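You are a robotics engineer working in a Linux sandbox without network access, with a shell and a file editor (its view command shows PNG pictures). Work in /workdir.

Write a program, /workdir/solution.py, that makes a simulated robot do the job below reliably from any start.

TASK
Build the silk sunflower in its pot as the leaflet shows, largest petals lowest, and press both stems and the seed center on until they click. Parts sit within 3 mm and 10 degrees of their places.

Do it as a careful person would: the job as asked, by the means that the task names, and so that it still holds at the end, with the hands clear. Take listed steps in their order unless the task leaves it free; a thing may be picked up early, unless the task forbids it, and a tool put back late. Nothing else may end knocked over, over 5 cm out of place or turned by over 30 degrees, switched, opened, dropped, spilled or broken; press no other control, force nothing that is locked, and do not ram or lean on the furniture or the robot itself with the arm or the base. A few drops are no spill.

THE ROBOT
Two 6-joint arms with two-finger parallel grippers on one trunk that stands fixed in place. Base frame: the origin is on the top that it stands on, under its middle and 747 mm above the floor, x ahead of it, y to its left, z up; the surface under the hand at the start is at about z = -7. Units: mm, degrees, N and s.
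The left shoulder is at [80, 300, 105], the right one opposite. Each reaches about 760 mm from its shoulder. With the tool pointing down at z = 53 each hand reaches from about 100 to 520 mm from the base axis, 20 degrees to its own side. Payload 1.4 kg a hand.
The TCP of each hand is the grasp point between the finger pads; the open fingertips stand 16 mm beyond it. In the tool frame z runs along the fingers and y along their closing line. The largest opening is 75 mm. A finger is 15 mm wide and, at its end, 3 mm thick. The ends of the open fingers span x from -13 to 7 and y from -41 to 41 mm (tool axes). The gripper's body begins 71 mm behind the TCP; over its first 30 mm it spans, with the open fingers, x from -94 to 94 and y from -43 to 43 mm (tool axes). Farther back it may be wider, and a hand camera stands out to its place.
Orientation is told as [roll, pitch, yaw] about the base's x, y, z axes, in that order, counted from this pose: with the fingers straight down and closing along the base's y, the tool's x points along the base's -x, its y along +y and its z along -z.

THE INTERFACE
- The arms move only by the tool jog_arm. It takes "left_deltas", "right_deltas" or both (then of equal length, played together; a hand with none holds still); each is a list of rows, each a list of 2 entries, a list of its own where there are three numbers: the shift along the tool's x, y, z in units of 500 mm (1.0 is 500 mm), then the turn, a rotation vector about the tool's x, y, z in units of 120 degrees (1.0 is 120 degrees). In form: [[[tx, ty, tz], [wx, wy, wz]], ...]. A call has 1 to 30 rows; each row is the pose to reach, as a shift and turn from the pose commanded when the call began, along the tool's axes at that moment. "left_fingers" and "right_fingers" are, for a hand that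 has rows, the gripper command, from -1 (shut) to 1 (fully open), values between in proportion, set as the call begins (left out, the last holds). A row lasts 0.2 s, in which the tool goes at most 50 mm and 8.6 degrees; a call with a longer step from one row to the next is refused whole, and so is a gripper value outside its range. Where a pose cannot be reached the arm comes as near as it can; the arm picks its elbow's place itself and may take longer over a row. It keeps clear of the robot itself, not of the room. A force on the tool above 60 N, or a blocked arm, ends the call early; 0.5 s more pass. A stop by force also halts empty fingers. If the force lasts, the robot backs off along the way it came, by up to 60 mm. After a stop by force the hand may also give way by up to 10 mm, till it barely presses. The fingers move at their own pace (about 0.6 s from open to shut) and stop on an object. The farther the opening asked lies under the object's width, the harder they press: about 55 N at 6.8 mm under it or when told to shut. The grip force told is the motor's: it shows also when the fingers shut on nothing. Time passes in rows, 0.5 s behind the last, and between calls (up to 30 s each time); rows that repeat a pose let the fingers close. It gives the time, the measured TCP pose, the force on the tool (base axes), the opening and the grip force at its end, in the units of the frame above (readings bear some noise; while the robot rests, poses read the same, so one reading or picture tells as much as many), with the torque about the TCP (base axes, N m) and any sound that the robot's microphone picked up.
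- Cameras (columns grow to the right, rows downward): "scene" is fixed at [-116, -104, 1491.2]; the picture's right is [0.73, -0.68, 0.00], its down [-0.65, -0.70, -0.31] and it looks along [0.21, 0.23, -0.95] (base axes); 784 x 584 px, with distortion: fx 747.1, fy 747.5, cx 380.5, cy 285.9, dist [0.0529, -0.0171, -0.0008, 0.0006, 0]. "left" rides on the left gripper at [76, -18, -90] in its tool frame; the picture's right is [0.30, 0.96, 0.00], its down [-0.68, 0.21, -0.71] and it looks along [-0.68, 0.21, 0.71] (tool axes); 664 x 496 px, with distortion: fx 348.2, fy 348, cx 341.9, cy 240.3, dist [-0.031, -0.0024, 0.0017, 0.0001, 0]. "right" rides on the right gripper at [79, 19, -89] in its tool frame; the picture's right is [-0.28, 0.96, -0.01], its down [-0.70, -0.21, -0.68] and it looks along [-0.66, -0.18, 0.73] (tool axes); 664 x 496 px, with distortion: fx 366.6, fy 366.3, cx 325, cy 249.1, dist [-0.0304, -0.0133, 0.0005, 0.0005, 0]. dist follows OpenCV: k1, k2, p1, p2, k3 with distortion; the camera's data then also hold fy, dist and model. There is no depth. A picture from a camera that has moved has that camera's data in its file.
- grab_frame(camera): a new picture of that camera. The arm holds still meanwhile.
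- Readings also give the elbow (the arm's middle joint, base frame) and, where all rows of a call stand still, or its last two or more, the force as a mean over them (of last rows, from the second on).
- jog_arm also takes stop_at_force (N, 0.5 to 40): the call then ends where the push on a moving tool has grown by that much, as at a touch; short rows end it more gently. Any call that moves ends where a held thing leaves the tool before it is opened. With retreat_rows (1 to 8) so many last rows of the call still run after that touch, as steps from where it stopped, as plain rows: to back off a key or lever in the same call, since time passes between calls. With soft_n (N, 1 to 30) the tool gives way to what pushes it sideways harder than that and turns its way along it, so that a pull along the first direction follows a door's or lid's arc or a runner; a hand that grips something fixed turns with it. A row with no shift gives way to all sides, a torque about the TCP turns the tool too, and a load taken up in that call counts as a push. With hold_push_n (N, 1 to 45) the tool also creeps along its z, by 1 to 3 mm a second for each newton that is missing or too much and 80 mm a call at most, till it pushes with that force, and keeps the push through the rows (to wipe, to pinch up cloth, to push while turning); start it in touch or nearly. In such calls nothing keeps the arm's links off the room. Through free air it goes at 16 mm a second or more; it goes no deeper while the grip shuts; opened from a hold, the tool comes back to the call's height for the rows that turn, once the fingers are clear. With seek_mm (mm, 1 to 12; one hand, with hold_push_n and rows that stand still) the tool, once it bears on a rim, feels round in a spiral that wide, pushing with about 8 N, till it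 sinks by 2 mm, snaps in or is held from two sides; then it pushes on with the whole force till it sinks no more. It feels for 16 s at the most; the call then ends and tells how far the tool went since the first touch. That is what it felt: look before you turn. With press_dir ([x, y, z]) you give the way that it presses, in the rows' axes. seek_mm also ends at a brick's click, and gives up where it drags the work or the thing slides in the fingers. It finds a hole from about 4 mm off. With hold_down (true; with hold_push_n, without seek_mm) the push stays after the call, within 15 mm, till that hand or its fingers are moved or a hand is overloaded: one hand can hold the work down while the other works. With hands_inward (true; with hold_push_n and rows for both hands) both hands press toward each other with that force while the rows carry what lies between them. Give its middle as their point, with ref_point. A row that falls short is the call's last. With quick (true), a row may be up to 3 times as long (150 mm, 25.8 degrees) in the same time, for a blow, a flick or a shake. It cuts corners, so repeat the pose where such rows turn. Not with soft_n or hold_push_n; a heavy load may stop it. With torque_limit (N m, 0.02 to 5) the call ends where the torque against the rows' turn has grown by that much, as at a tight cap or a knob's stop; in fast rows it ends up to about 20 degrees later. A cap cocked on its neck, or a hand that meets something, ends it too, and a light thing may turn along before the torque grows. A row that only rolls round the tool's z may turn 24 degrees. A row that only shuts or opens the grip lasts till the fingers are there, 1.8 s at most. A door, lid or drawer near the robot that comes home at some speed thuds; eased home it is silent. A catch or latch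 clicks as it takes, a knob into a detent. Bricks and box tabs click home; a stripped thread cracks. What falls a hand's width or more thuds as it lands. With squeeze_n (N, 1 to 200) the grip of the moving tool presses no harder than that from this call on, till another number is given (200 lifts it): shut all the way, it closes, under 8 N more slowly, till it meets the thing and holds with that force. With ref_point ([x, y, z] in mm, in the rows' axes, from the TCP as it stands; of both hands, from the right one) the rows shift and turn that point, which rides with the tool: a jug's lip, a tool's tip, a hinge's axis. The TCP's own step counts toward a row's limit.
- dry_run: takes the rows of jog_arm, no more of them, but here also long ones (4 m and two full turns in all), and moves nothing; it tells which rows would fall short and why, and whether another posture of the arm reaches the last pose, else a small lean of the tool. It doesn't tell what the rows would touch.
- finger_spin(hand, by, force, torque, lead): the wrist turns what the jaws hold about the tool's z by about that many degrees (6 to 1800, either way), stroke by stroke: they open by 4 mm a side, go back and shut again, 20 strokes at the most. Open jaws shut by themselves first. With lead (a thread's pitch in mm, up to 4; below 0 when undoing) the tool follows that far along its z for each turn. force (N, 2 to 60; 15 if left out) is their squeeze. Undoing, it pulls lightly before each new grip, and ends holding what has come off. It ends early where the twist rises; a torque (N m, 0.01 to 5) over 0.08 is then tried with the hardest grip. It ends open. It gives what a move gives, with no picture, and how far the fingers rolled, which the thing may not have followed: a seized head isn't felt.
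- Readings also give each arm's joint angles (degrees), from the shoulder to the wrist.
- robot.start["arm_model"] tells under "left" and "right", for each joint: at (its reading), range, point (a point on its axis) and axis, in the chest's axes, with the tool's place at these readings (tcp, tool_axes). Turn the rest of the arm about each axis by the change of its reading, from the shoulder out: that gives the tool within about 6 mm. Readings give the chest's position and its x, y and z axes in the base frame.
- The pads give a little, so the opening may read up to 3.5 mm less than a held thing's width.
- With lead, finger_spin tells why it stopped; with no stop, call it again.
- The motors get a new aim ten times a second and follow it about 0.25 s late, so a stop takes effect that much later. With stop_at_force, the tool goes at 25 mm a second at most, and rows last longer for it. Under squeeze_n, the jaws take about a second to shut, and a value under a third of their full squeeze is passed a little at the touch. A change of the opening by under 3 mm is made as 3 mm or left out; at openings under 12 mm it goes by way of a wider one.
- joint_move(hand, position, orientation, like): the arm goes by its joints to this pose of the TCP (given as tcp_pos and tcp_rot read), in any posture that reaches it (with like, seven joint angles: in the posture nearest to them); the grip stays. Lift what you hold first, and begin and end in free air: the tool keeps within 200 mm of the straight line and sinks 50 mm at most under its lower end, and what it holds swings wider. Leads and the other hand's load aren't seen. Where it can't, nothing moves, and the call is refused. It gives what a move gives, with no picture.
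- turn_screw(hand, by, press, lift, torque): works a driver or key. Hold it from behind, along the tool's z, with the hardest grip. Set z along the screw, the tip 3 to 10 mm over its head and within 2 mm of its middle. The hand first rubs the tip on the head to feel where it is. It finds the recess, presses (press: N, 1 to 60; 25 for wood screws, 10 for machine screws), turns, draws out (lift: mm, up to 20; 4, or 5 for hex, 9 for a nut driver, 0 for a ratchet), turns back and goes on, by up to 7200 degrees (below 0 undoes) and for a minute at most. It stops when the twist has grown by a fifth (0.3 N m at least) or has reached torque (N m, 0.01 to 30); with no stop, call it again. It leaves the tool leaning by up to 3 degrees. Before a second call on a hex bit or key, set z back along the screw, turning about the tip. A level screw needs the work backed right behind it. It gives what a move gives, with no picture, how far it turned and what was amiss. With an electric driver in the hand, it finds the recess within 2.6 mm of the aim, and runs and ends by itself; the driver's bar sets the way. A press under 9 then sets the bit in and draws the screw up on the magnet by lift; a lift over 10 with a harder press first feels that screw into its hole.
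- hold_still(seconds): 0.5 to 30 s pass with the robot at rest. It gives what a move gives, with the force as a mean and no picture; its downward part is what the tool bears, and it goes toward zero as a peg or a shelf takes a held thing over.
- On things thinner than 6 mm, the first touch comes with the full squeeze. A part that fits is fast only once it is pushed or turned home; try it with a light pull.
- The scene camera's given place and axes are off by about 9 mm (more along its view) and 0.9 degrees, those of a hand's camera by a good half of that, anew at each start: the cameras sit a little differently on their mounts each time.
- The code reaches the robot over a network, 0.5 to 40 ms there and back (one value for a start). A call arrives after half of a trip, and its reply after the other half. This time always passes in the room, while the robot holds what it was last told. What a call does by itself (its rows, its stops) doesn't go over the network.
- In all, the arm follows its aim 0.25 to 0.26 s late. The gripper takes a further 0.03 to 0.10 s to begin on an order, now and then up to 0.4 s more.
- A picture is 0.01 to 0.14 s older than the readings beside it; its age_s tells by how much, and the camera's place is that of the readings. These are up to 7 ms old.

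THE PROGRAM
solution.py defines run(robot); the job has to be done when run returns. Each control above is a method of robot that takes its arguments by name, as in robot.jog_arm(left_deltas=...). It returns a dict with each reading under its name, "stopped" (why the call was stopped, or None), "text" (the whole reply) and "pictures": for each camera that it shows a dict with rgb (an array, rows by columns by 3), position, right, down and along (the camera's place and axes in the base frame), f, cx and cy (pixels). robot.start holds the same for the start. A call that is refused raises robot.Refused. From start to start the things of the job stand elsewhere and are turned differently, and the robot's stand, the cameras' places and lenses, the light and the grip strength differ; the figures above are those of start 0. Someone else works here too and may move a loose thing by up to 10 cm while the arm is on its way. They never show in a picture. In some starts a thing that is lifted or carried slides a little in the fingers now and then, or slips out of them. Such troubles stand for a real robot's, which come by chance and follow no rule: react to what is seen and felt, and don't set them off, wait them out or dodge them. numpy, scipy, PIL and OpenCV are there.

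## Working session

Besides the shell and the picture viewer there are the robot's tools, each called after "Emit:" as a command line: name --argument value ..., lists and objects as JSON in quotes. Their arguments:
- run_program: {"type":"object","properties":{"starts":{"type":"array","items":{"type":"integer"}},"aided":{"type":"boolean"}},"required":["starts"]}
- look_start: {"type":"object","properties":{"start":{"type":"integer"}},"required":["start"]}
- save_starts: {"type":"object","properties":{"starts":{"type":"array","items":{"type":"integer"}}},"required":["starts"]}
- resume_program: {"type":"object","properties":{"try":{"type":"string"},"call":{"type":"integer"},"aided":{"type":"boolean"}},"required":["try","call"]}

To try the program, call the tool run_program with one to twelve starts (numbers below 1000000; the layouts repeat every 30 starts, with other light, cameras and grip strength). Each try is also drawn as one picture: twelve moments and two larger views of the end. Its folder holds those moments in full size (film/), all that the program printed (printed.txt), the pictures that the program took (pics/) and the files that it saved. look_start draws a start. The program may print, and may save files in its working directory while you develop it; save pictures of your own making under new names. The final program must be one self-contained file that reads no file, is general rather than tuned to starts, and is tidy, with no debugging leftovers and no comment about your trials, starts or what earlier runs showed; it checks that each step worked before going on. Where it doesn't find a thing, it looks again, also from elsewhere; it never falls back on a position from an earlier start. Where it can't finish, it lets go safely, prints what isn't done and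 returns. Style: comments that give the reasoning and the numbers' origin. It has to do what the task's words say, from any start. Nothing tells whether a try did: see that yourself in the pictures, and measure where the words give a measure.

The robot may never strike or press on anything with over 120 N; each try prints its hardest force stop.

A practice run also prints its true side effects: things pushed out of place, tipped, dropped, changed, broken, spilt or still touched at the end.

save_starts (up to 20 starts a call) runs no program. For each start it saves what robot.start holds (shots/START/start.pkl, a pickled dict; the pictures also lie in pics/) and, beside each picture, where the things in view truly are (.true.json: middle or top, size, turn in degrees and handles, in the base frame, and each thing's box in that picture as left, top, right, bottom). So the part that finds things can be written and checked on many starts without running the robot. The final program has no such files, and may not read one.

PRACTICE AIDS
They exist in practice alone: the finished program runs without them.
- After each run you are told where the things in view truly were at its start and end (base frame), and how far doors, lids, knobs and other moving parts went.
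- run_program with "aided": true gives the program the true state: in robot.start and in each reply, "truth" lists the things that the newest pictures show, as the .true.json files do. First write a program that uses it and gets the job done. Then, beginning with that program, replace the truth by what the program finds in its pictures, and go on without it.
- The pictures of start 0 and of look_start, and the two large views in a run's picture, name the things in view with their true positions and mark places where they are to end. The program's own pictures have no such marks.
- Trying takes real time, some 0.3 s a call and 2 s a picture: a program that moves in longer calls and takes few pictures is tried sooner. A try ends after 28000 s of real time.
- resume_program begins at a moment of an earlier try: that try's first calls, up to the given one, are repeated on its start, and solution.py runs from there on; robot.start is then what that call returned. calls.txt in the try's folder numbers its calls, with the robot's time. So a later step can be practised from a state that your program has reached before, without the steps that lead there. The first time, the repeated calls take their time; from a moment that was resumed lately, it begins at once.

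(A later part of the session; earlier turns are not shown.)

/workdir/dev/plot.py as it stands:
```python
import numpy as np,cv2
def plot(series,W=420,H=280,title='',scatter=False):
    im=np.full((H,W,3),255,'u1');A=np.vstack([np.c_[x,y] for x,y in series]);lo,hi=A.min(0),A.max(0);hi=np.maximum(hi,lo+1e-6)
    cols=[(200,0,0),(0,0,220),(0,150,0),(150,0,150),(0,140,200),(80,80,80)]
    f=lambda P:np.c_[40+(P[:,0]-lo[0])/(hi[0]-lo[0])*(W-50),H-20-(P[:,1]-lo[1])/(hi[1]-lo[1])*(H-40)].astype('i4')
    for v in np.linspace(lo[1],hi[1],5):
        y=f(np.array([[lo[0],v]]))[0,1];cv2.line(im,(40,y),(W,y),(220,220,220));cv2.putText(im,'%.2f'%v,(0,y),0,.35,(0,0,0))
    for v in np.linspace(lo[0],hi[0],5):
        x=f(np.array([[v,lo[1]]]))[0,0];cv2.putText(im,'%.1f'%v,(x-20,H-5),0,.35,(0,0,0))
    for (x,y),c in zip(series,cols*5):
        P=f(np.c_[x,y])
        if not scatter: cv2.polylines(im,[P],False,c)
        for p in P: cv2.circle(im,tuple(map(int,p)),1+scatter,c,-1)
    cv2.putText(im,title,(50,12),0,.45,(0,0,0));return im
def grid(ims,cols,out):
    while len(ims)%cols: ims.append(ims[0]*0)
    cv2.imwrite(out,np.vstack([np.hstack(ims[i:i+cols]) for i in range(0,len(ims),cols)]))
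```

```bash
cd /workdir && cat dev/src/85_build.py; cat dev/e9.py dev/build.sh
```

```text
# ---------------------------------------------------------------------------------------------
# Building
# ---------------------------------------------------------------------------------------------
# How deep the parts that click go over their pegs, or the lower stem into the pot; and how far
# the stems' shoulders, on which the loose parts stack, lie under their tips.
CLICK_DEPTH = {LOWER: 28.3, UPPER: 14.0, SEED: 13.7}
SHOULDER = {LOWER: 61.0, UPPER: 53.4}
# The chamfers catch 1.5 mm. The hand's camera is least sure along its line of sight, so the
# tries (mm ahead and across) reach farthest that way.
ASIDES = [(0, 0), (1.5, 0), (-1.5, 0), (0, 1.5), (0, -1.5), (3, 0), (-3, 0),
          (2, 2), (-2, -2), (2, -2), (-2, 2), (4.5, 0), (-4.5, 0), (0, 3), (0, -3)]


def peg_of(flower):
    """What the next part goes onto."""
    return [thing for thing in flower if thing.kind in (POT, *STEMS)][-1]


def cover(peg, height):
    """Note that parts hide the peg up to a height."""
    peg.shown = (peg.p[2] - height) / peg.scale - 1
    peg.guide = TIP_AND_COLLAR if peg.kind is LOWER and peg.shown < 20 else None


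def seat_of(rig):
    """The next part as it should sit."""
    kind, peg, below = ORDER[len(rig.flower)], peg_of(rig.flower), rig.flower[-1]
    bottom = peg.on_axis(CLICK_DEPTH[kind]) if kind in CLICK_DEPTH else peg.on_axis(SHOULDER[peg.kind])
    if kind not in CLICK_DEPTH and below is not peg:
        bottom = peg.on_axis((peg.p[2] - below.p[2]) / rig.scale)
    facing = rig.facing + (LEAF_TURNS[below.kind is LEAF] if kind is LEAF else 0.0)
    return Thing(kind, bottom + kind.length * rig.scale * UP, turn([0, 0, facing]), rig.scale, lifted=True)


def rise_for(rig, seat):
    """How far over its seat a part, or the hand that has left it, is clear of the flower."""
    kind = seat.kind
    clear = max(kind.length + 20, 8 - kind.hanging[:, 3].min()) * rig.scale
    return max(peg_of(rig.flower).p[2] + clear - seat.p[2], kind.depth + 12)


def seat_ease(arm, seat):
    stems = [part for part in arm.rig.flower if part.kind in STEMS]
    return ease(arm, seat, rise_for(arm.rig, seat), stems + arm.rig.unchecked, seat.kind in CLICK_DEPTH)


def next_grip(rig):
    """The best grip that takes the next part straight to its seat, and each arm's ease at the seat."""
    seat = seat_of(rig)
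    there = {arm: seat_ease(arm, seat) for arm in rig.arms}
    return best(Grip(arm, thing, table_ease(arm, thing), there[arm])
                for arm in rig.arms for thing in rig.waiting(seat.kind)), there


def rehearse(rig, facing):
    """Go through the rest of the job in thought, with the bow facing this way.

    Gives how well it goes, and the parts over which the flower would grow before their turn.
    """
    loose, flower, rig.facing = rig.loose, rig.flower, facing
    total, trapped = 0.0, []
    for kind in ORDER[len(flower):]:
        (grip, there), seat = next_grip(rig), seat_of(rig)
        if grip.score > 0:
            total += min(grip.score, 3.0)
        else:
            movable = kind not in STEMS and best(Grip(arm, seat, there[arm], there[arm]) for arm in rig.arms).score > 0
            total -= 2.0 if movable else 30.0
            if movable and kind is not BOW and norm(grip.thing.middle - flower[0].middle) < 220:
                trapped.append((grip.thing, there))
        rig.loose = [thing for thing in rig.loose if thing is not grip.thing]
        balls = seat.balls()
        total += min((distance_to(rig.solids(without=rig.flower), balls[:, :3]) - balls[:, 3]).min() - 20, 0) / 2
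        rig.flower = rig.flower + [seat]
    rig.loose, rig.flower = loose, flower
    return total, facing, trapped


def plan_facing(rig):
    """Pot and stem are round, so the flower may face any way: take the one that suits the arms."""
    _, rig.facing, trapped = max(rehearse(rig, facing) for facing in np.arange(0.0, 360, 20))
    for thing, there in trapped:
        set_aside(rig, thing, there)
    rig.planned = True


def enter(arm, mouth, asides):
    """Bring the held part's lower end 5 mm past a peg's tip, a step on it, or the mouth of a hole.

    If it stands on the rim, it is lifted and tried a little to the side; rubbing round under a
    push would drag the pot. Gives the point at which it went in.
    """
    for ahead, across in asides:
        end, closing = arm.held.on_axis(arm.held.kind.length), bearing_of(arm.pose[1][:, 1])
        aim = mouth + ahead * level(closing - 90) + across * level(closing)
        if arm.point(end)[2] > mouth[2] + 2 and norm((arm.point(end) - aim)[:2]) > 0.45:
            arm.centre(end, aim + 4 * UP)
        if arm.creep(end, aim - 5 * UP, 1.5):
            note("   entered", (ahead, across), (arm.point(end) - mouth).round(1), arm.rig.robot.n)
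            return aim
        print("   blocked", (ahead, across), (arm.point(end) - mouth).round(1), arm.rig.robot.n)
        arm.relax()
        arm.creep(end, aim + 4 * UP, 3.0)
        if check_hold(arm):
            break
    raise Trouble("the %s does not go on" % arm.held.kind.name)


def slide_down(arm, seat):
    """Slide the held part down its peg; gives how far over its seat it has stopped."""
    end, goal = arm.held.on_axis(seat.kind.length), seat.on_axis(seat.kind.length)
    if arm.point(end)[2] > goal[2] + 6:
        arm.creep(end, goal + 5 * UP, 4.0, 0.8, RUB_LAG)
    if arm.point(end)[2] > goal[2]:
        arm.creep(end, goal - 0.3 * UP, 2.0, 0.8)
    note("   down", (arm.point(end) - goal).round(1), arm.force, "clicks", arm.rig.clicks, arm.rig.robot.n)
    return arm.point(end)[2] - goal[2]


def press(arm):
    """Push the held part straight down, harder and harder, until it clicks."""
    end = arm.held.on_axis(arm.held.kind.length)
    for push in np.arange(4.0, MOST_PRESS, 3.0):
        if arm.rig.clicks or arm.force[2] > MOST_PRESS:
            break
        aim = arm.reading + push_offsets(arm.side, arm.q, end, -push * UP)
        arm.drive([np.clip(aim, RANGES[:, 0] + 0.3, RANGES[:, 1] - 0.3)], 0.5)
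        note("   press", push, arm.force.round(1), arm.rig.clicks)


def threaded(arm, peg):
    """Whether the hand's camera shows the peg standing out of the held part."""
    part = arm.held.moved(*arm.pose)
    out = (peg.p[2] - part.p[2]) / peg.scale
    return out > 6 and fit_model(peg.model.above(3 - out), [arm.look()], at_height(part.p, peg.p[2]), np.eye(3),
                                 peg.scale, [2.0, 2.0, 2.0, 2.0, 2.0, 0, 0], 5.0).share > 0.35


def mount(arm):
    """Put the held part on the flower."""
    rig, kind, peg = arm.rig, arm.held.kind, peg_of(arm.rig.flower)
    rig.unchecked = []
    measure(arm, peg)
    seat = seat_of(rig)
    for _ in range(3):
        p, R = placing_pose(arm, seat, seat_ease(arm, seat))
        arm.approach(p + rise_for(rig, seat) * UP, R)
        if not check_hold(arm):
            break
    rig.clicks, rig.unchecked = 0, [seat, seat.moved(peg.p - seat.on_axis(kind.length), np.eye(3))]
    arm.creep(arm.held.on_axis(kind.length), peg.p + 5 * UP, 4.0)
    entry = enter(arm, peg.p, ASIDES)
    if kind in (BOW, LEAF):  # the collars pass the thin tip easily, and then meet the thick shaft
        entry = enter(arm, entry + peg.on_axis(13.6) - peg.p, ASIDES[:7])
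    seat.p = seat.p + at_height(entry - peg.p, 0.0)
    short = slide_down(arm, seat)
    if rig.jams < 2 and not rig.clicks and (short > 6 if kind in CLICK_DEPTH else not threaded(arm, peg)):
        rig.jams += 1
        arm.relax()
        arm.creep(arm.held.on_axis(kind.length), at_height(entry, peg.p[2] + 4), 3.0, 0.8)
        raise Trouble("the %s did not slide onto its peg" % kind.name)
    if kind in CLICK_DEPTH:
        press(arm)
    rig.unchecked.append(let_go(arm))


def as_it_sits(arm):
    """Measure the newest part; None if it is not on the flower."""
    rig, peg = arm.rig, peg_of(arm.rig.flower)
    seat, left = rig.unchecked[0], rig.unchecked[-1]
    part = Thing(seat.kind, seat.p, seat.R, seat.scale, lifted=True)
    if part.kind in CLICK_DEPTH:
        for part.p in (seat.p, left.p):
            with suppress(Missing):
                measure(arm, part)
                return part
        return seat if rig.clicks else None
    if left.p[2] < seat.p[2] + 7:
        cover(peg, seat.p[2] + 1)
    views = measure(arm, peg)
    fits = [fit_model(part.model, views, at_height(seat_of(rig).p, z), seat.R, seat.scale, [0.5, 0.5, 1.5, 4.0, 4.0, 0, 0], 1.0)
            for z in np.arange(seat.p[2], max(left.p[2], seat.p[2]) + 5, 2.0)]
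    fit = max(fits, key=lambda fit: sum(fit.shares))
    if np.mean(fit.shares) < 0.36:
        return None
    part.p, part.R = fit.p, fit.R
    if part.kind.marks is not None:
        part.R = part.R @ turn([0, 0, facing_in(part, views, 180.0 if part.kind is BOW else 120.0)])
    return part


def set_right(grip, seat):
    """Take the part on the flower again, straighten and turn it, and push it home."""
    arm, part = grip.arm, grip.thing
    take(grip, rise_for(arm.rig, part))
    R0 = arm.pose[1]
    turning = turn_of(swing(part.R[:, 2], UP) if part.kind.marks is None else seat.R @ part.R.T)
    for share in np.linspace(0, 1, int(norm(turning) / 8) + 2):
        R = turn(share * turning) @ R0
        arm.line(part.p + UP - R @ arm.held.p, R, 0.2)
    slide_down(arm, seat)
    if part.kind in CLICK_DEPTH:
        press(arm)
    arm.rig.unchecked = [seat, let_go(arm)]


def inspect(arm):
    """See how the newest part sits. If all is well it joins the flower; else it is set right."""
    rig = arm.rig
    part = as_it_sits(arm) or as_it_sits(arm)
    seat = seat_of(rig)
    kind = seat.kind
    if part is None:
        rig.unchecked = []
        rig.fallen.add(kind)
        raise Trouble("the %s is not on the flower" % kind.name)
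    high = part.p[2] - seat.p[2]
    askew = 0.0 if kind.marks is None else abs(wrap(part.facing - seat.facing))
    note("%s: %.1f mm high, %.0f degrees askew, leans %.0f" % (kind.name, high, askew, angle_between(part.R[:, 2], UP)), rig.robot.n)
    # The task allows 3 mm and 10 degrees, and the leaves follow the bow. Leaves tip under their own
    # weight and rings ride on springy petals, until the next click presses them flat.
    if kind in CLICK_DEPTH:
        fault = "" if rig.clicks else "has not clicked"
    elif high > (5.5 if kind in RINGS else 2.8 + 0.35 * angle_between(part.R[:, 2], UP)):
        fault = "sits %.0f mm too high" % high
    else:
        fault = "is turned by %.0f degrees" % askew if askew > (15 if kind is BOW else 4.5) else ""
    if fault and rig.corrections < 4:
        print("The %s %s." % (kind.name, fault))
        rig.corrections += 1
        rig.unchecked = [seat, part]
        own, other = (Grip(each, part, seat_ease(each, part), seat_ease(each, seat)) for each in (arm, rig.other(arm)))
        if own.score > np.clip(other.score, 0.0, 2.0):
            set_right(own, seat)
            return
        if other.score > 0:
            rig.use(other.arm)  # it has to measure the part with its own camera first
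            return
    if fault and (kind is not BOW or high > 2.8):
        rig.faults.append("the %s %s" % (kind.name, fault))
    print("The %s is on." % kind.name)
    if kind is BOW:
        rig.facing, seat.R = part.facing, turn([0, 0, part.facing])
    cover(peg_of(rig.flower), max(part.p[2], seat.p[2]))
    rig.flower.append(seat)
    rig.unchecked, rig.jams, rig.corrections = [], 0, 0
    for each in rig.arms:
        each.shyness = 0.0


def recover(rig, trouble):
    """Bring what is known up to date after a step went wrong."""
    print("Trouble:", trouble, rig.robot.n)
    for arm in rig.arms:
        if arm.held is not None:
            arm.fingers(0.0)
            if not holds(arm, arm.held):
                kind = arm.held.kind
                print("The %s has slipped out of the fingers." % kind.name)
                rig.hints = [arm.source, Thing(kind, at_height(arm.pose[0], rig.table), np.eye(3), rig.scale)]
                rig.fallen.add(kind)
                if kind in STEMS and not rig.unchecked:
                    rig.loose.append(arm.source)  # it may be back in its hole
                arm.held = None
                arm.fingers(kind.width + SPARE_OPENING)
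            elif isinstance(trouble, Missing) and trouble.thing is arm.held:
                arm.tries += 1
    if isinstance(trouble, Missing) and trouble.thing in rig.loose:
        thing = trouble.thing
        gone = (*STEMS, BLOCK) if thing.kind in (*STEMS, BLOCK) else ()
        rig.hints = [other for other in rig.loose if other is thing or other.kind in gone]
        rig.loose = [other for other in rig.loose if other not in rig.hints]
        rig.headroom = TALL_THINGS if gone else FLAT_THINGS
    elif isinstance(trouble, Missing) and trouble.thing in rig.flower:
        for part in rig.flower:
            part.doubt = 100.0  # things get moved by up to 10 cm


def advance(rig):
    """Do the next thing that the job needs."""
    holder = [arm for arm in rig.arms if arm.held is not None]
    if rig.flower and rig.flower[0].doubt:
        find_flower(rig.use(rig.other(holder[0])) if holder else rig.working)
    elif holder and holder[0].tries >= 3:  # start afresh, with a new grip and perhaps the other arm
        holder[0].tries, rig.unchecked = 0, []
        put_down(rig.use(holder[0]), holder[0].source)
    elif holder:
        holder[0].tries += 1
        mount(rig.use(holder[0]))
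    elif rig.unchecked:
        inspect(rig.working)
    else:
        take_stock(rig)
        if ORDER[len(rig.flower)] is BOW and not rig.planned:
            plan_facing(rig)
        grip, there = next_grip(rig)
        if grip.score > 0:
            fetch(rig.use(grip.arm), grip.thing, there[grip.arm])
        else:
            measure(nearest_arm(rig, grip.thing), grip.thing)
            if next_grip(rig)[0].score <= 0:
                set_aside(rig, grip.thing, there)


def build(rig):
    first_look(rig)
    for done in range(1, len(ORDER)):
        trouble = None
        for _ in range(20):
            try:
                if trouble is not None:
                    recover(rig, trouble)
                trouble = None
                advance(rig)
            except Lost:
                raise
            except Trouble as new:
                trouble = new
            if len(rig.flower) > done:
                break
        else:
            raise Lost("the %s cannot be put on" % ORDER[done].name)


def finish(rig):
    """Set down what is still held, and draw both hands back."""
    for arm in sorted(rig.arms, key=lambda arm: arm is not rig.working):
        for _ in range(3):
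            with suppress(Trouble):
                if arm.held is not None:
                    put_down(rig.use(arm), arm.source)
        for _ in range(3):
            with suppress(Trouble):
                rig.retire(arm)


def run(robot):
    rig = Rig(robot)
    try:
        build(rig)
    except Trouble as trouble:
        print("Giving up: %s." % trouble)
    finish(rig)
    undone = rig.faults + ["the %s is not on" % kind.name for kind in ORDER[max(len(rig.flower), 1):]]
    print("Not done: %s." % "; ".join(undone) if undone else "The sunflower is built; all three clicks were heard.")


_run,_Rig,_advance,_first=run,Rig,advance,first_look
RESUME=None
def run(robot):
    np.set_printoptions(suppress=True,precision=2,linewidth=200)
    robot=Tap(robot);hook(robot);G=globals();snaps={}
    if RESUME:
        rig=thaw(pickle.load(open('/workdir/runs/%s/snaps.pkl'%RESUME[0],'rb'))[RESUME[1]],robot);robot.n=RESUME[1];robot.log+=[('x',{},{},'')]*robot.n;G['first_look']=lambda rig:None
        robot.log[0]=pickle.load(open('/workdir/runs/%s/dump.pkl'%RESUME[0],'rb'))['log'][0]
    else: rig=_Rig(robot)
    def adv(rig):
        if len(rig.flower)<len(ORDER): snaps[robot.n]=freeze(rig);note('@%d'%robot.n);_advance(rig)
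    G['Rig']=lambda robot:rig;G['advance']=adv
    try: _run(robot);verdict(robot)
    except Exception: traceback.print_exc(limit=-3)
    finally: dump(robot,rig);pickle.dump(snaps,open('snaps.pkl','wb'))
#!/bin/bash
cd /workdir; cat dev/devkit.py dev/src/[1-8]*.py $1 > solution.py
```

Emit:
run_program --starts '[3,24,5,13,20,26,27,12]' --aided true

```text
start 3: the program ran to its end; ended at 1565 s after 1270 calls; force stops 0; side effects: none; picture: runs/029_start3/film.png
truly, at the start (base frame, mm): weighted cream planter middle [201.0, -193.0, 26.0], turned -14.0 degrees; red bow collar middle [415.0, -194.0, 1.0], turned 114.0 degrees; silk leaf middle [401.0, -2.0, 1.0], turned -120.0 degrees; silk leaf middle [171.0, -494.0, 1.0], turned 30.0 degrees; green calyx middle [266.0, -63.0, -3.0], turned -80.0 degrees; large petal ring middle [288.0, 146.0, -2.0], turned -63.0 degrees; middle petal ring middle [473.0, 438.0, -1.0], turned 175.0 degrees; small petal ring middle [158.0, 452.0, -2.0], turned -148.0 degrees; long lower stem middle [382.0, -102.0, 46.0], turned 100.0 degrees; thick upper stem middle [447.0, -104.0, 43.0], turned 40.0 degrees; brown seed center middle [308.0, -209.0, 3.0], turned 56.0 degrees; stem block middle [415.0, -103.0, 10.0], turned -92.0 degrees; leaflet middle [616.0, -186.0, 129.0], turned -85.0 degrees
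truly, at the end (base frame, mm): weighted cream planter middle [219.0, -191.0, 26.0], turned -14.0 degrees; red bow collar middle [203.0, -188.0, 72.0], turned -103.0 degrees; silk leaf middle [217.0, -231.0, 87.0], turned -92.0 degrees; silk leaf middle [227.0, -153.0, 99.0], turned 78.0 degrees; large petal ring middle [219.0, -192.0, 145.0], turned -109.0 degrees; middle petal ring middle [219.0, -192.0, 159.0], turned 87.0 degrees; small petal ring middle [219.0, -191.0, 178.0], turned 118.0 degrees; brown seed center middle [219.0, -191.0, 195.0], turned 105.0 degrees
Setting the seed center down elsewhere, for a better grip.
Trouble: the seed center is not where it was 183
Setting the seed center down elsewhere, for a better grip.
   [333] ['left hand out of reach, approached as far as the arm can: row 1 (row 1: the arm would meet the other arm; short by 23.0 mm and 2.0 degrees)']
Trouble: the left arm fell short (out of reach) 333
   [573] ['left hand out of reach, approached as far as the arm can: row 18 (row 18: the arm would meet the other arm; short by 19.0 mm and 2.0 degrees)']
Trouble: the left arm fell short (out of reach) 573
Setting the small petal ring down elsewhere, for a better grip.
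Trouble: the small petal ring is not where it was 896
   [1095] ["right hand out of reach, approached as far as the arm can: row 1 (row 1: the arm would meet the robot's body; short by 4.0 mm and 0.0 degrees)"]
Trouble: the right arm fell short (out of reach) 1095
The sunflower is built; all three clicks were heard.
TRUE BOW 47/16/0 LEA 62/40/0/11 LEA 74/39/5/-179 LAR 121/1/0 MID 136/1/0 SMA 155/0/0 UPP 132/0/0 SEE 172/0/0 cpu 137

start 24: the program ran to its end; ended at 1464 s after 1053 calls; force stops 0; side effects: sf center is still touched; picture: runs/029_start24/film.png
truly, at the start (base frame, mm): weighted cream planter middle [263.0, -206.0, 26.0], turned 26.0 degrees; red bow collar middle [187.0, -576.0, 0.0], turned -45.0 degrees; silk leaf middle [283.0, -429.0, 0.0], turned -25.0 degrees; silk leaf middle [434.0, -478.0, 0.0], turned -98.0 degrees; green calyx middle [492.0, -87.0, -4.0], turned 72.0 degrees; large petal ring middle [325.0, 8.0, -3.0], turned -100.0 degrees; middle petal ring middle [573.0, 84.0, -2.0], turned -95.0 degrees; small petal ring middle [64.0, -132.0, -3.0], turned 38.0 degrees; long lower stem middle [306.0, -308.0, 47.0], turned 26.0 degrees; thick upper stem middle [375.0, -308.0, 45.0], turned 127.0 degrees; brown seed center middle [366.0, -658.0, 2.0], turned -9.0 degrees; stem block middle [340.0, -308.0, 10.0], turned -90.0 degrees
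truly, at the end (base frame, mm): weighted cream planter middle [159.0, -508.0, 79.0], turned -71.0 degrees; red bow collar middle [144.0, -496.0, 127.0], turned -121.0 degrees; silk leaf middle [145.0, -542.0, 147.0], turned -110.0 degrees; silk leaf middle [180.0, -467.0, 155.0], turned 58.0 degrees; green calyx middle [158.0, -498.0, 206.0], turned -36.0 degrees; large petal ring middle [157.0, -497.0, 203.0], turned 142.0 degrees; middle petal ring middle [158.0, -497.0, 219.0], turned 173.0 degrees; small petal ring middle [157.0, -495.0, 238.0], turned -136.0 degrees; thick upper stem middle [157.0, -497.0, 215.0], turned 58.0 degrees; brown seed center middle [157.0, -494.0, 258.0], turned -28.0 degrees; stem block middle [326.0, -431.0, 10.0], turned -60.0 degrees
Setting the small petal ring down elsewhere, for a better grip.
Trouble: the lower stem is not where it was 453
   [932] ["right hand out of reach, approached as far as the arm can: row 3 (row 3: the arm would meet the robot's body; short by 4.0 mm and 1.0 degrees)"]
Trouble: the right arm fell short (out of reach) 932
   [937] ['right hand out of reach, approached as far as the arm can: row 12 (row 12: joint 4 at its end (1 is at the shoulder); short by 6.0 mm and 5.0 degrees)', 'heard
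Trouble: the right arm fell short (out of reach) 937
Trouble: the upper stem is not where it was 942
   [944] ['right hand out of reach, approached as far as the arm can: row 12 (row 12: joint 4 at its end (1 is at the shoulder); short by 9.0 mm and 2.0 degrees)']
Trouble: a move was refused (row 1 steps farther than a row can; nothing moved) 955
Trouble: the upper stem is not where it was 960
Trouble: the pot is not to be seen 968
Trouble: the pot is not to be seen 975
Trouble: a move was refused (row 1 steps farther than a row can; nothing moved) 1009
Giving up: the seed center cannot be put on.
Not done: the seed center is not on.
TRUE BOW 46/19/5 LEA 65/37/5/11 LEA 73/46/8/179 CAL 122/10/5 LAR 119/11/5 MID 135/11/5 SMA 153/13/5 UPP 131/11/5 SEE 172/14/5 cpu 124

start 5: the program ran to its end; ended at 1125 s after 875 calls; force stops 0; side effects: none; picture: runs/029_start5/film.png
truly, at the start (base frame, mm): weighted cream planter middle [288.0, 319.0, 33.0], turned 45.0 degrees; red bow collar middle [404.0, -155.0, 7.0], turned 24.0 degrees; silk leaf middle [195.0, -50.0, 7.0], turned -129.0 degrees; silk leaf middle [393.0, 82.0, 7.0], turned -100.0 degrees; green calyx middle [188.0, 632.0, 4.0], turned 146.0 degrees; large petal ring middle [331.0, 496.0, 5.0], turned -84.0 degrees; middle petal ring middle [22.0, 511.0, 6.0], turned 144.0 degrees; small petal ring middle [627.0, 597.0, 5.0], turned -30.0 degrees; long lower stem middle [219.0, 153.0, 53.0], turned -71.0 degrees; thick upper stem middle [284.0, 169.0, 50.0], turned -117.0 degrees; brown seed center middle [320.0, -62.0, 10.0], turned -67.0 degrees; stem block middle [252.0, 161.0, 17.0], turned -77.0 degrees; leaflet middle [562.0, 110.0, 126.0], turned -92.0 degrees
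truly, at the end (base frame, mm): weighted cream planter middle [307.0, 321.0, 33.0], turned 46.0 degrees; red bow collar middle [301.0, 306.0, 79.0], turned -19.0 degrees; silk leaf middle [345.0, 315.0, 94.0], turned -9.0 degrees; silk leaf middle [269.0, 334.0, 107.0], turned 161.0 degrees; large petal ring middle [307.0, 321.0, 153.0], turned -113.0 degrees; middle petal ring middle [306.0, 321.0, 167.0], turned 92.0 degrees; small petal ring middle [307.0, 321.0, 186.0], turned -52.0 degrees; brown seed center middle [307.0, 321.0, 203.0], turned 2.0 degrees; stem block middle [251.0, 161.0, 17.0], turned -77.0 degrees
The sunflower is built; all three clicks were heard.
TRUE BOW 46/16/0 LEA 62/38/0/10 LEA 75/40/4/-180 LAR 121/0/0 MID 135/1/2 SMA 155/0/0 UPP 131/0/0 SEE 172/0/0 cpu 97

start 13: the program ran to its end; ended at 1172 s after 879 calls; force stops 0; side effects: none; picture: runs/029_start13/film.png
truly, at the start (base frame, mm): weighted cream planter middle [321.0, 51.0, 31.0], turned 13.0 degrees; red bow collar middle [366.0, -152.0, 6.0], turned 2.0 degrees; silk leaf middle [204.0, 3.0, 6.0], turned -60.0 degrees; silk leaf middle [108.0, -102.0, 6.0], turned -80.0 degrees; green calyx middle [488.0, 424.0, 2.0], turned -2.0 degrees; large petal ring middle [213.0, 255.0, 4.0], turned -62.0 degrees; middle petal ring middle [287.0, 542.0, 5.0], turned -148.0 degrees; small petal ring middle [440.0, 547.0, 3.0], turned 105.0 degrees; long lower stem middle [322.0, -55.0, 51.0], turned 149.0 degrees; thick upper stem middle [389.0, -58.0, 49.0], turned 179.0 degrees; brown seed center middle [311.0, -315.0, 8.0], turned 0.0 degrees; stem block middle [355.0, -57.0, 15.0], turned -93.0 degrees; leaflet middle [593.0, -60.0, 136.0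], turned -92.0 degrees
truly, at the end (base frame, mm): weighted cream planter middle [321.0, 52.0, 31.0], turned 13.0 degrees; red bow collar middle [316.0, 36.0, 78.0], turned -19.0 degrees; silk leaf middle [284.0, 66.0, 106.0], turned 159.0 degrees; large petal ring middle [321.0, 51.0, 152.0], turned -95.0 degrees; middle petal ring middle [321.0, 52.0, 166.0], turned 107.0 degrees; small petal ring middle [321.0, 52.0, 186.0], turned 36.0 degrees; thick upper stem middle [321.0, 52.0, 162.0], turned 171.0 degrees; brown seed center middle [321.0, 52.0, 202.0], turned 70.0 degrees
The large petal ring has slid in the fingers.
The sunflower is built; all three clicks were heard.
TRUE BOW 47/17/0 LEA 76/40/4/178 LAR 122/1/0 MID 136/0/1 SMA 157/0/0 UPP 132/0/0 SEE 173/0/0 cpu 106

start 20: the program ran to its end; ended at 1568 s after 1181 calls; force stops 1, the hardest at 65 N; side effects: sf large is still touched; picture: runs/029_start20/film.png
truly, at the start (base frame, mm): weighted cream planter middle [184.0, 193.0, 27.0], turned -13.0 degrees; red bow collar middle [363.0, -260.0, 1.0], turned -18.0 degrees; silk leaf middle [128.0, -36.0, 1.0], turned -76.0 degrees; silk leaf middle [356.0, -47.0, 1.0], turned 135.0 degrees; green calyx middle [649.0, 456.0, -3.0], turned 94.0 degrees; large petal ring middle [222.0, 338.0, -2.0], turned -102.0 degrees; middle petal ring middle [481.0, 517.0, -1.0], turned -163.0 degrees; small petal ring middle [445.0, 268.0, -2.0], turned 44.0 degrees; long lower stem middle [308.0, 141.0, 47.0], turned -84.0 degrees; thick upper stem middle [363.0, 102.0, 44.0], turned 46.0 degrees; brown seed center middle [155.0, 66.0, 3.0], turned -59.0 degrees; stem block middle [336.0, 122.0, 10.0], turned -126.0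 degrees; leaflet middle [569.0, -63.0, 130.0], turned -81.0 degrees
truly, at the end (base frame, mm): weighted cream planter middle [197.0, 189.0, 27.0], turned -13.0 degrees; red bow collar middle [213.0, 185.0, 74.0], turned 75.0 degrees; silk leaf middle [192.0, 149.0, 104.0], turned -98.0 degrees; silk leaf middle [198.0, 230.0, 90.0], turned 88.0 degrees; green calyx middle [197.0, 189.0, 154.0], turned 44.0 degrees; large petal ring middle [174.0, 495.0, 270.0], turned 23.0 degrees; middle petal ring middle [481.0, 517.0, -1.0], turned -163.0 degrees; small petal ring middle [445.0, 268.0, -2.0], turned 44.0 degrees; thick upper stem middle [197.0, 189.0, 160.0], turned 75.0 degrees; brown seed center middle [155.0, 66.0, 3.0], turned -59.0 degrees
The leaf is turned by 41 degrees.
The leaf is turned by 48 degrees.
Trouble: no place to look from 770
Trouble: no place to look from 771
   [783] ['stopped in row 1 (left hand): the force on the tool passed its limit at 65 N (the readings are from after the stop); the commanded pose is now the measured one
Trouble: the left arm fell short (stopped in row 1 (left hand): the force on the tool passed its limit at 65 N (the readings are from after the stop); the commanded pose 
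   [1175] ["left hand out of reach, approached as far as the arm can: row 1 (row 1: the arm would meet the robot's body; short by 4.0 mm and 0.0 degrees)"]
Trouble: the left arm fell short (out of reach) 1175
Trouble: a pose is out of the left arm's reach 1177
Giving up: the large petal ring cannot be put on.
Not done: the large petal ring is not on; the middle petal ring is not on; the small petal ring is not on; the seed center is not on.
TRUE BOW 46/16/0 LEA 75/40/3/-173 LEA 62/41/0/13 CAL 125/0/0 LAR 238/307/4 MID -27/434/0 SMA -28/260/0 LOW 52/0/0 UPP 130/0/0 SEE -24/130/0 cpu 186

start 26: the program ran to its end; ended at 1141 s after 849 calls; force stops 0; side effects: none; picture: runs/029_start26/film.png
truly, at the start (base frame, mm): weighted cream planter middle [118.0, -110.0, 29.0], turned 142.0 degrees; red bow collar middle [162.0, -391.0, 3.0], turned 172.0 degrees; silk leaf middle [257.0, -522.0, 3.0], turned 170.0 degrees; silk leaf middle [314.0, -281.0, 3.0], turned 106.0 degrees; green calyx middle [561.0, 19.0, 0.0], turned 47.0 degrees; large petal ring middle [343.0, 156.0, 1.0], turned -90.0 degrees; middle petal ring middle [522.0, 333.0, 2.0], turned -17.0 degrees; small petal ring middle [121.0, 20.0, 1.0], turned 6.0 degrees; long lower stem middle [236.0, -144.0, 49.0], turned 23.0 degrees; thick upper stem middle [302.0, -136.0, 46.0], turned 57.0 degrees; brown seed center middle [379.0, -406.0, 6.0], turned 23.0 degrees; leaflet middle [585.0, -279.0, 125.0], turned -77.0 degrees; stem block middle [269.0, -140.0, 13.0], turned -83.0 degrees
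truly, at the end (base frame, mm): weighted cream planter middle [118.0, -110.0, 29.0], turned 142.0 degrees; silk leaf middle [132.0, -148.0, 91.0], turned -70.0 degrees; silk leaf middle [111.0, -71.0, 104.0], turned 100.0 degrees; large petal ring middle [118.0, -110.0, 151.0], turned -92.0 degrees; middle petal ring middle [118.0, -110.0, 164.0], turned -119.0 degrees; small petal ring middle [118.0, -110.0, 184.0], turned 6.0 degrees; thick upper stem middle [118.0, -110.0, 160.0], turned 86.0 degrees; brown seed center middle [118.0, -110.0, 200.0], turned 153.0 degrees
Trouble: the bow is not where it was 194
Trouble: no clear way for the right arm 585
The sunflower is built; all three clicks were heard.
TRUE BOW 47/16/0 LEA 62/40/0/8 LEA 75/40/4/178 LAR 122/0/0 MID 135/0/0 SMA 155/0/0 LOW 53/0/0 UPP 131/0/0 SEE 171/0/0 cpu 116

start 27: the program ran to its end; ended at 1362 s after 932 calls; force stops 0; side effects: none; picture: runs/029_start27/film.png
truly, at the start (base frame, mm): weighted cream planter middle [147.0, -41.0, 32.0], turned 80.0 degrees; red bow collar middle [255.0, -504.0, 6.0], turned -43.0 degrees; silk leaf middle [287.0, 43.0, 6.0], turned 163.0 degrees; silk leaf middle [217.0, -240.0, 6.0], turned -57.0 degrees; green calyx middle [610.0, 110.0, 3.0], turned -77.0 degrees; large petal ring middle [272.0, 172.0, 4.0], turned -100.0 degrees; middle petal ring middle [87.0, 516.0, 5.0], turned -1.0 degrees; small petal ring middle [487.0, 226.0, 4.0], turned 34.0 degrees; long lower stem middle [251.0, -155.0, 51.0], turned 178.0 degrees; thick upper stem middle [317.0, -157.0, 49.0], turned -33.0 degrees; brown seed center middle [109.0, -165.0, 9.0], turned 1.0 degrees; leaflet middle [558.0, -258.0, 123.0], turned -89.0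 degrees; stem block middle [284.0, -156.0, 16.0], turned -92.0 degrees
truly, at the end (base frame, mm): weighted cream planter middle [147.0, -41.0, 32.0], turned 80.0 degrees; red bow collar middle [161.0, -33.0, 77.0], turned 119.0 degrees; silk leaf middle [124.0, -9.0, 92.0], turned 127.0 degrees; silk leaf middle [167.0, -75.0, 105.0], turned -61.0 degrees; large petal ring middle [147.0, -40.0, 150.0], turned -147.0 degrees; middle petal ring middle [145.0, -40.0, 163.0], turned -177.0 degrees; small petal ring middle [148.0, -41.0, 184.0], turned -28.0 degrees; brown seed center middle [147.0, -41.0, 200.0], turned 78.0 degrees
Setting the seed center down elsewhere, for a better grip.
Trouble: the left arm has no grip on the seed center 187
Trouble: no way to take the seed center 187
Setting the seed center down elsewhere, for a better grip.
   [192] ["left hand out of reach, approached as far as the arm can: row 2 (row 2: the arm would meet the robot's body; short by 8.0 mm and 4.0 degrees)"]
Trouble: the left arm fell short (out of reach) 192
Trouble: no way to take the seed center 192
   [197] ["right hand out of reach, approached as far as the arm can: row 27 (row 27: the arm would meet the robot's body; short by 6.0 mm and 1.0 degrees)"]
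Trouble: the right arm fell short (out of reach) 197
Trouble: the left arm has no grip on the seed center 204
The sunflower is built; all three clicks were heard.
TRUE BOW 46/16/0 LEA 61/39/0/8 LEA 74/39/4/-180 LAR 120/1/0 MID 134/2/1 SMA 155/1/0 UPP 131/0/0 SEE 171/0/0 cpu 276

start 12: the program ran to its end; ended at 1432 s after 993 calls; force stops 0; side effects: none; picture: runs/029_start12/film.png
truly, at the start (base frame, mm): weighted cream planter middle [175.0, 70.0, 28.0], turned -176.0 degrees; red bow collar middle [61.0, -138.0, 2.0], turned 72.0 degrees; silk leaf middle [219.0, -94.0, 2.0], turned 40.0 degrees; silk leaf middle [338.0, -246.0, 2.0], turned -125.0 degrees; green calyx middle [463.0, 244.0, -2.0], turned 137.0 degrees; large petal ring middle [309.0, 253.0, -1.0], turned -74.0 degrees; middle petal ring middle [109.0, 596.0, 0.0], turned 2.0 degrees; small petal ring middle [621.0, 370.0, -1.0], turned -18.0 degrees; long lower stem middle [306.0, 20.0, 48.0], turned 92.0 degrees; thick upper stem middle [367.0, -7.0, 45.0], turned -158.0 degrees; brown seed center middle [283.0, -340.0, 4.0], turned -123.0 degrees; leaflet middle [529.0, -62.0, 130.0], turned -88.0 degrees; stem block middle [336.0, 7.0, 11.0], turned -114.0 degrees
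truly, at the end (base frame, mm): weighted cream planter middle [178.0, 67.0, 28.0], turned -176.0 degrees; silk leaf middle [161.0, 104.0, 103.0], turned 115.0 degrees; large petal ring middle [178.0, 67.0, 150.0], turned -137.0 degrees; middle petal ring middle [179.0, 67.0, 163.0], turned -142.0 degrees; small petal ring middle [178.0, 67.0, 184.0], turned -94.0 degrees; thick upper stem middle [178.0, 67.0, 159.0], turned -171.0 degrees; brown seed center middle [178.0, 67.0, 201.0], turned -19.0 degrees
Setting the bow down elsewhere, for a better grip.
Trouble: the right arm has no grip on the bow 226
Setting the bow down elsewhere, for a better grip.
Trouble: the right arm has no grip on the bow 239
Trouble: no way to take the bow 271
The sunflower is built; all three clicks were heard.
TRUE LEA 74/41/4/115 LAR 121/0/0 MID 134/1/1 SMA 154/0/0 UPP 130/0/0 SEE 171/0/0 cpu 129
```

```bash
cd /workdir && tar czf bak/src_$(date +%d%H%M).tgz dev; cat dev/off.py dev/devkit.py | head -150; tail -50 runs/029_start24/notes.txt | cut -c1-250
```

```text
"""offline helpers: load the sources and replay a log"""
import glob,sys,os,types
sys.path.insert(0,'/workdir/dev')
for f in ['/workdir/dev/devkit.py']+sorted(glob.glob('/workdir/dev/src/[1-8]*.py')): exec(compile(open(f).read(),f,'exec'))
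from plot import plot,grid
np.set_printoptions(suppress=True,precision=2,linewidth=220)
def replay(run):
    log=pickle.load(open(run+'/log.pkl','rb'))
    rig=Rig(types.SimpleNamespace(start=log[0][2])); views=[]
    for k,(name,kw,rep,tag) in enumerate(log):
        if name=='grab_frame':
            c=kw['camera'];v=View(rep['pictures'][c],None if c=='scene' else rig.arms[list(SIDES).index(c)]);v.tag=tag;v.call=k;v.truth=rep.get('truth');views.append(v)
            if c!='scene': v.fused=v.arm.reading.copy()
        elif 'left_tcp_pos' in rep:
            rig.note(rep)
            for a in rig.arms:
                if a.name+'_deltas' in kw:
                    p0,R0=a.command;poses=[(p0+R0@np.array(t)*500,R0@turn(np.array(w)*120)) for t,w in kw[a.name+'_deltas']]
                    J=inverse(a.side,*map(np.array,zip(*poses)))
                    for q in J: a.play=np.where(np.abs(J[-1]-q)>1.5,PLAY*np.sign(q-J[-1]),a.play)
                    p,R=poses[-1];p1,R1=forward(a.side,a.reading);a.command=p+.1*(p1-p),turn(.1*turn_of(R1@R.T))@R
    return rig,views,log

def cached(run):
    """replayed and calibrated old-format run"""
    f=run+'/cal.pkl';rig,V,log=replay(run)
    if os.path.exists(f): st=pickle.load(open(f,'rb'))
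    else:
        pts=calibrate(rig.arms,[v for v in V if v.tag=='cal']);print(run,np.median(DEBUG['err']).round(3),DEBUG['x'][:,12:].ravel())
        st=[(a.offset,a.tilt,a.sag,a.mount) for a in rig.arms],pts;pickle.dump(st,open(f,'wb'))
    for a,x in zip(rig.arms,st[0]): a.offset,a.tilt,a.sag,a.mount=x
    for v in V:
        if v.arm: v.relocate()
    rig.specks=st[1]
    return rig,V,log[0][2]['truth']
RUNS=[os.path.dirname(f) for f in sorted(glob.glob('/workdir/runs/01[01]*/ba.pkl'))]

def load(run):
    d=pickle.load(open(run+'/dump.pkl','rb'));rig=Rig(types.SimpleNamespace(start=d['log'][0][2]));V=[]
    for a,x in zip(rig.arms,d['cal']): a.offset,a.tilt,a.sag,a.mount=x
    for r in d['views']:
        a=r['arm'] and rig.arms[list(SIDES).index(r['arm'])]
        if a: a.play,a.width=r['play'],r['width']
        v=View(dict(r['picture'],rgb=cv2.imread(run+'/v%03d.png'%len(V))[...,::-1]),a);v.index=len(V);v.tag,v.call=r['tag'],r['call'];V.append(v)
    return rig,V,d

def track(run,first,last,spot=(0,0,10),step=1):
    """print the tool's way between two calls"""
    rig,V,d=load(run)
    for a in rig.arms: a.play=np.zeros(6)
    for k,(name,kw,rep,tag) in enumerate(d['log']):
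        if 'left_tcp_pos' not in rep or k==0: continue
        rig.note(rep)
        for a in rig.arms:
            if a.name+'_deltas' in kw:
                p0,R0=a.command;t,w=kw[a.name+'_deltas'][-1];a.command=p0+R0@np.array(t)*500,R0@turn(np.array(w)*120)
                if len(kw[a.name+'_deltas'])>8:
                    (p,R),(p1,R1)=a.command,forward(a.side,a.reading);a.command=p+.1*(p1-p),turn(.1*turn_of(R1@R.T))@R
                if first<=k<=last and k%step==0: print(k,a.name[0],a.point(np.array(spot,float)).round(1),'lag',a.lag.round(1),'F',a.force,'w',a.width)

def show(run,calls,out='viz/a.jpg',cols=3,k=.8,cam=None):
    """pictures taken at these calls (or in ranges), upright"""
    d=pickle.load(open(run+'/dump.pkl','rb'));ims=[]
    for i,r in enumerate(d['views']):
        if any(r['call']==c if np.isscalar(c) else c[0]<=r['call']<=c[1] for c in calls):
            im=cv2.imread(run+'/v%03d.png'%i);im=np.ascontiguousarray(im[::-1,::-1]) if r['arm'] else cv2.resize(im,(664,496))
            cv2.putText(im,'%s %d'%(run[-7:],r['call']),(4,20),0,.7,(0,0,255),2);ims.append(cv2.resize(im,None,fx=k,fy=k,interpolation=cv2.INTER_AREA))
    return ims
def sheet(ims,cols=3,out='viz/a.jpg'):
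    ims=list(ims)+[ims[0]*0]*(-len(ims)%cols);cv2.imwrite(out,np.vstack([np.hstack(ims[i:i+cols]) for i in range(0,len(ims),cols)]))

def truths(run):
    d=pickle.load(open(run+'/dump.pkl','rb'))
    return [(k,rep['truth']) for k,(name,kw,rep,tag) in enumerate(d['log']) if rep.get('truth')]
def history(run,key,first=0,last=99999,tol=1.0):
    """print a thing's true place whenever it changes"""
    old={}
    for k,T in truths(run):
        for t in T:
            if key in t['name'] and first<=k<=last:
                x=np.r_[t['centre'],t['yaw']];n=t.get('id',t['name'])
                if all(np.abs(x-o).max()>tol for o in old.get(n,[])[-2:]): print(k,t['name'][:14],t['centre'],t['size'],t['yaw'],t.get('foot_top_z'));old.setdefault(n,[]).append(x)

def held_history(run,tol=1.6):
    """true place of whatever is between the fingers, in the tool frame (as read), when it changes"""
    rig,V,d=load(run);old=None
    for k,(name,kw,rep,tag) in enumerate(d['log']):
        if 'left_tcp_pos' not in rep or k==0 or not rep.get('truth'): continue
        rig.note(rep)
        for a in rig.arms:
            if rep[a.name+'_grasp_force']>8 and a.width>3:
                p,R=a.pose;t=min(rep['truth'],key=lambda t:norm(t['centre']-p)*(1 if old and t['name']==old[0] else 3));x=(t['centre']-p)@R
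                yield k,t,x,R,a.width,rep[a.name+'_grasp_force'];old=(t['name'],x)
def fitims(run,ids):
    out=[]
    for i in ids:
        im=cv2.imread(run+'/fits%d.jpg'%(i//48));j=i%48;out.append(im[j//8*200:j//8*200+200,j%8*200:j%8*200+200])
    return out

class Stop(Exception): pass
class NoRobot:
    Refused=KeyError;n=0
    def __getattr__(s,n):
        def f(**kw): raise Stop(n)
        return f
def snap(run,call=None):
    S=pickle.load(open('runs/'+run+'/snaps.pkl','rb'));return thaw(S[max(k for k in S if call is None or k<=call)],NoRobot())
def why(arm,q,hand=None,without=()):
    """the nearest things to a posture"""
    rig=arm.rig;hand=arm.hand() if hand is None else hand;m,r=arm_balls(arm,q,hand);m=m[0];c=len(hand);o=rig.other(arm);om,orr=o.balls(o.q)
    N=[('stand%d'%i,s) for i,s in enumerate(STAND)]+[('guard%d'%i,s) for i,s in enumerate(GUARD)]+list(rig.fixed.items())+[('other',Balls(om,orr+12))]+[(t.kind.name,s) for t in rig.loose+rig.flower+rig.unchecked if t not in without for s in t.solids()]+list(zip(('table','wall'),rig.bounds(without)))
    L=[((s.distance(m)-r).min(),n,(s.distance(m)-r).argmin()) for n,s in N]+[((norm(m[:c,None]-m[None,-5:])-r[:c,None]-r[-5:]).min(),'own',0),(Post(arm.foot,85,60,170).distance(m[0])-r[0],'camshoulder',0)]
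    return ' '.join('%s#%d:%.0f'%(n,b,g) for g,n,b in sorted(L)[:4])
note=lambda *a:None

def cmdtrack(run,first,last):
    """commanded against read tool place"""
    d=pickle.load(open('runs/'+run+'/dump.pkl','rb'));rig=Rig(types.SimpleNamespace(start=d['log'][0][2]))
    for k,(name,kw,rep,tag) in enumerate(d['log']):
        if 'left_tcp_pos' not in rep or k==0: continue
        rig.note(rep)
        for a in rig.arms:
            if a.name+'_deltas' in kw:
                p0,R0=a.command;rows=kw[a.name+'_deltas'];t,w=rows[-1];a.command=p0+R0@np.array(t)*500,R0@turn(np.array(w)*120);dp=a.command[0]-p0
                if len(rows)>8:
                    (p,R),(p1,R1)=a.command,forward(a.side,a.reading);a.command=p+.1*(p1-p),turn(.1*turn_of(R1@R.T))@R
                if first<=k<=last: print(k,len(rows),'dcmd',dp.round(1),'cz %.1f'%a.command[0][2],forward(a.side,a.reading)[0].round(1),'q',a.reading[1:4].round(1),'lag',a.lag[1:4].round(1),'F',a.force)
import pickle, json, time, os, traceback
DEBUG = {}
import builtins
def note(*a):
    with open('notes.txt','a') as f: builtins.print(*a,file=f)
SAID={}
def say(*a):
    k=str(a[:2])[:70] if not str(a[0]).startswith('   [') else str(a[1])[:40];SAID[k]=SAID.get(k,0)+1
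    if SAID[k]<3: builtins.print(' '.join(map(str,a))[:170])
class Tap:
    """records every call"""
    def __init__(s, robot): s.r=robot; s.start=robot.start; s.Refused=robot.Refused; s.n=0; s.tag=''; s.log=[('start',{},robot.start,'')]; s.truth={}
    def __getattr__(s, name):
        f=getattr(s.r,name)
        def call(**kw):
            rep=f(**kw); s.n+=1; s.log.append((name,kw,{k:v for k,v in rep.items() if k!='pictures'},s.tag))
            extra=[l for l in rep['text'].split('\n') if name=='jog_arm' and not l.startswith(('t:','left_','right_','chest','left joints','right joints','stops so far'))]
            if extra: (note if extra==['heard: snap'] else print)('   [%d]'%s.n,extra)
            return rep
        return call
KK={'planter':'POT','lower':'LOWER','upper':'UPPER','bow':'BOW','silk leaf':'LEAF','calyx':'CALYX','large':'LARGE','middle':'MIDDLE','small':'SMALL','seed':'SEED'}
def truth_refind(rig,th,shift):
    for a in rig.arms: rig.use(a)
@1017
      fit#749 [1020] shares [0.38] moved [ -8.15 -44.9    9.05] turn [-0.  0.  0.] scale 1.028
      fit#750 [1020] shares [0.26] moved [-11.93 -37.86   7.36] turn [-0.  0.  0.] scale 1.035
      fit#751 [1020] shares [0.24] moved [  1.52 -35.73   6.56] turn [-0.  0.  0.] scale 1.037
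      fit#752 [1020] shares [0.32] moved [-16.06  52.28  -6.95] turn [0. 0. 0.] scale 1.026
      fit#753 [1020] shares [0.27] moved [  0.2  -25.1    5.51] turn [-0. -0. -0.] scale 1.043
      fit#754 [1020] shares [0.18] moved [ 24.5  -14.46   3.44] turn [-0. -0.  0.] scale 1.029
      fit#755 [1020] shares [0.23] moved [ 22.21 -15.67   4.81] turn [-0.  0. -0.] scale 1.044
      fit#756 [1020] shares [0.22] moved [  7.73 -27.32   5.09] turn [-0.  0.  0.] scale 1.040
      fit#757 [1020] shares [0.36] moved [-10.69  68.8   -8.37] turn [0. 0. 0.] scale 1.029
      fit#758 [1020] shares [0.38] moved [-2.92 56.6  -7.14] turn [0. 0. 0.] scale 1.021
      fit#759 [1020] shares [0.32] moved [27.61 -6.96  3.43] turn [ 0. -0.  0.] scale 1.036
      fit#760 [1020] shares [0.31] moved [ 13.42 -18.86   3.9 ] turn [-0. -0.  0.] scale 1.033
      fit#761 [1020] shares [0.13] moved [ 12.58 -17.47   4.32] turn [-0. -0.  0.] scale 1.037
      fit#762 [1020] shares [0.11] moved [  4.57 -17.61   3.4 ] turn [-0.  0.  0.] scale 1.038
      fit#763 [1020] shares [0.16] moved [ 22.26 -27.5    6.  ] turn [-0.  0.  0.] scale 1.034
      fit#764 [1020] shares [0.43] moved [35.69 -7.18  6.27] turn [-0. -0. -0.] scale 1.043
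      fit#765 [1020] shares [0.17] moved [14.34 -7.64  3.57] turn [-0.  0. -0.] scale 1.041
      fit#766 [1020] shares [0.36] moved [ 23.82 -24.56   6.21] turn [-0. -0.  0.] scale 1.023
      fit#767 [1020] shares [0.12] moved [ 16.02 -14.18   4.87] turn [-0.  0. -0.] scale 1.041
      fit#768 [1020] shares [0.14] moved [ 14.4  -21.84   4.68] turn [-0.  0.  0.] scale 1.032
      fit#769 [1020] shares [0.26] moved [ 22.77 -20.85   5.02] turn [-0.  0.  0.] scale 1.032
      fit#770 [1020] shares [0.21] moved [  7.12 -30.05   6.3 ] turn [-0.  0. -0.] scale 1.047
      fit#771 [1020] shares [0.26] moved [20.62 -6.02  4.02] turn [-0. -0. -0.] scale 1.040
      fit#772 [1020] shares [0.26] moved [  5.66 -17.97   4.42] turn [-0.  0.  0.] scale 1.037
      fit#773 [1020] shares [0.22] moved [  6.99 -17.2    3.99] turn [-0.  0.  0.] scale 1.036
      fit#774 [1020] shares [0.16] moved [19.98 -3.13  3.6 ] turn [-0. -0. -0.] scale 1.044
      fit#775 [1020] shares [0.22] moved [ 11.34 -14.54   4.  ] turn [-0. -0. -0.] scale 1.041
      fit#776 [1020] shares [0.23] moved [  3.37 -27.09   4.19] turn [-0.  0.  0.] scale 1.035
      fit#777 [1020] shares [0.22] moved [ 11.06 -30.65   4.64] turn [-0. -0.  0.] scale 1.029
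      fit#778 [1020] shares [0.2] moved [15.53 -4.84  3.34] turn [-0. -0. -0.] scale 1.041
      fit#779 [1020] shares [0.15] moved [ 5.54 -2.92  2.94] turn [ 0. -0. -0.] scale 1.054
      fit#780 [1020] shares [0.18] moved [  7.11 -14.04   3.46] turn [-0. -0. -0.] scale 1.038
      fit#781 [1020] shares [0.24] moved [ -6.9  -22.95   3.66] turn [-0. -0. -0.] scale 1.046
      fit#782 [1020] shares [0.25] moved [  7.39 -26.52   4.63] turn [-0. -0.  0.] scale 1.036
      fit#783 [1020] shares [0.18] moved [  5.62 -10.29   2.29] turn [-0. -0.  0.] scale 1.033
      fit#784 [1020] shares [0.25] moved [ -8.19 -19.08   2.97] turn [-0. -0. -0.] scale 1.045
      fit#785 [1020] shares [0.26] moved [ -4.55 -25.63   3.41] turn [-0. -0.  0.] scale 1.038
@1020
      fit#786 [1023] shares [0.49] moved [-5.07 -6.5  13.29] turn [-0.1  0.   0. ] scale 1.036
      fit#787 [1025] shares [0.36] moved [-2.48 -5.36  2.11] turn [-0.1  0.   0. ] scale 1.036
   [1026] ['right hand out of reach, approached as far as the arm can: row 5 (row 5: the arm is stretched; short by 8.0 mm and 1.0 degrees)']
Trouble: the right arm fell short (out of reach) 1026
@1027
      fit#788 [1029] shares [0.39] moved [ -6.79  -8.31 -10.11] turn [ 0.1 -0.  -0. ] scale 1.036
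      fit#789 [1031] shares [0.48] moved [-0.96  0.79 -7.39] turn [ 0.2  0.  -0. ] scale 1.036
      fit#790 [1033] shares [0.48 0.03] moved [-0.09 -0.26 -0.06] turn [ 0.1 -0.  -0. ] scale 1.036
      fit#791 [1035] shares [0.48 0.03] moved [-0.72  0.87  0.1 ] turn [0.1 0.  0. ] scale 1.036
Giving up: the seed center cannot be put on.
Not done: the seed center is not on.
```

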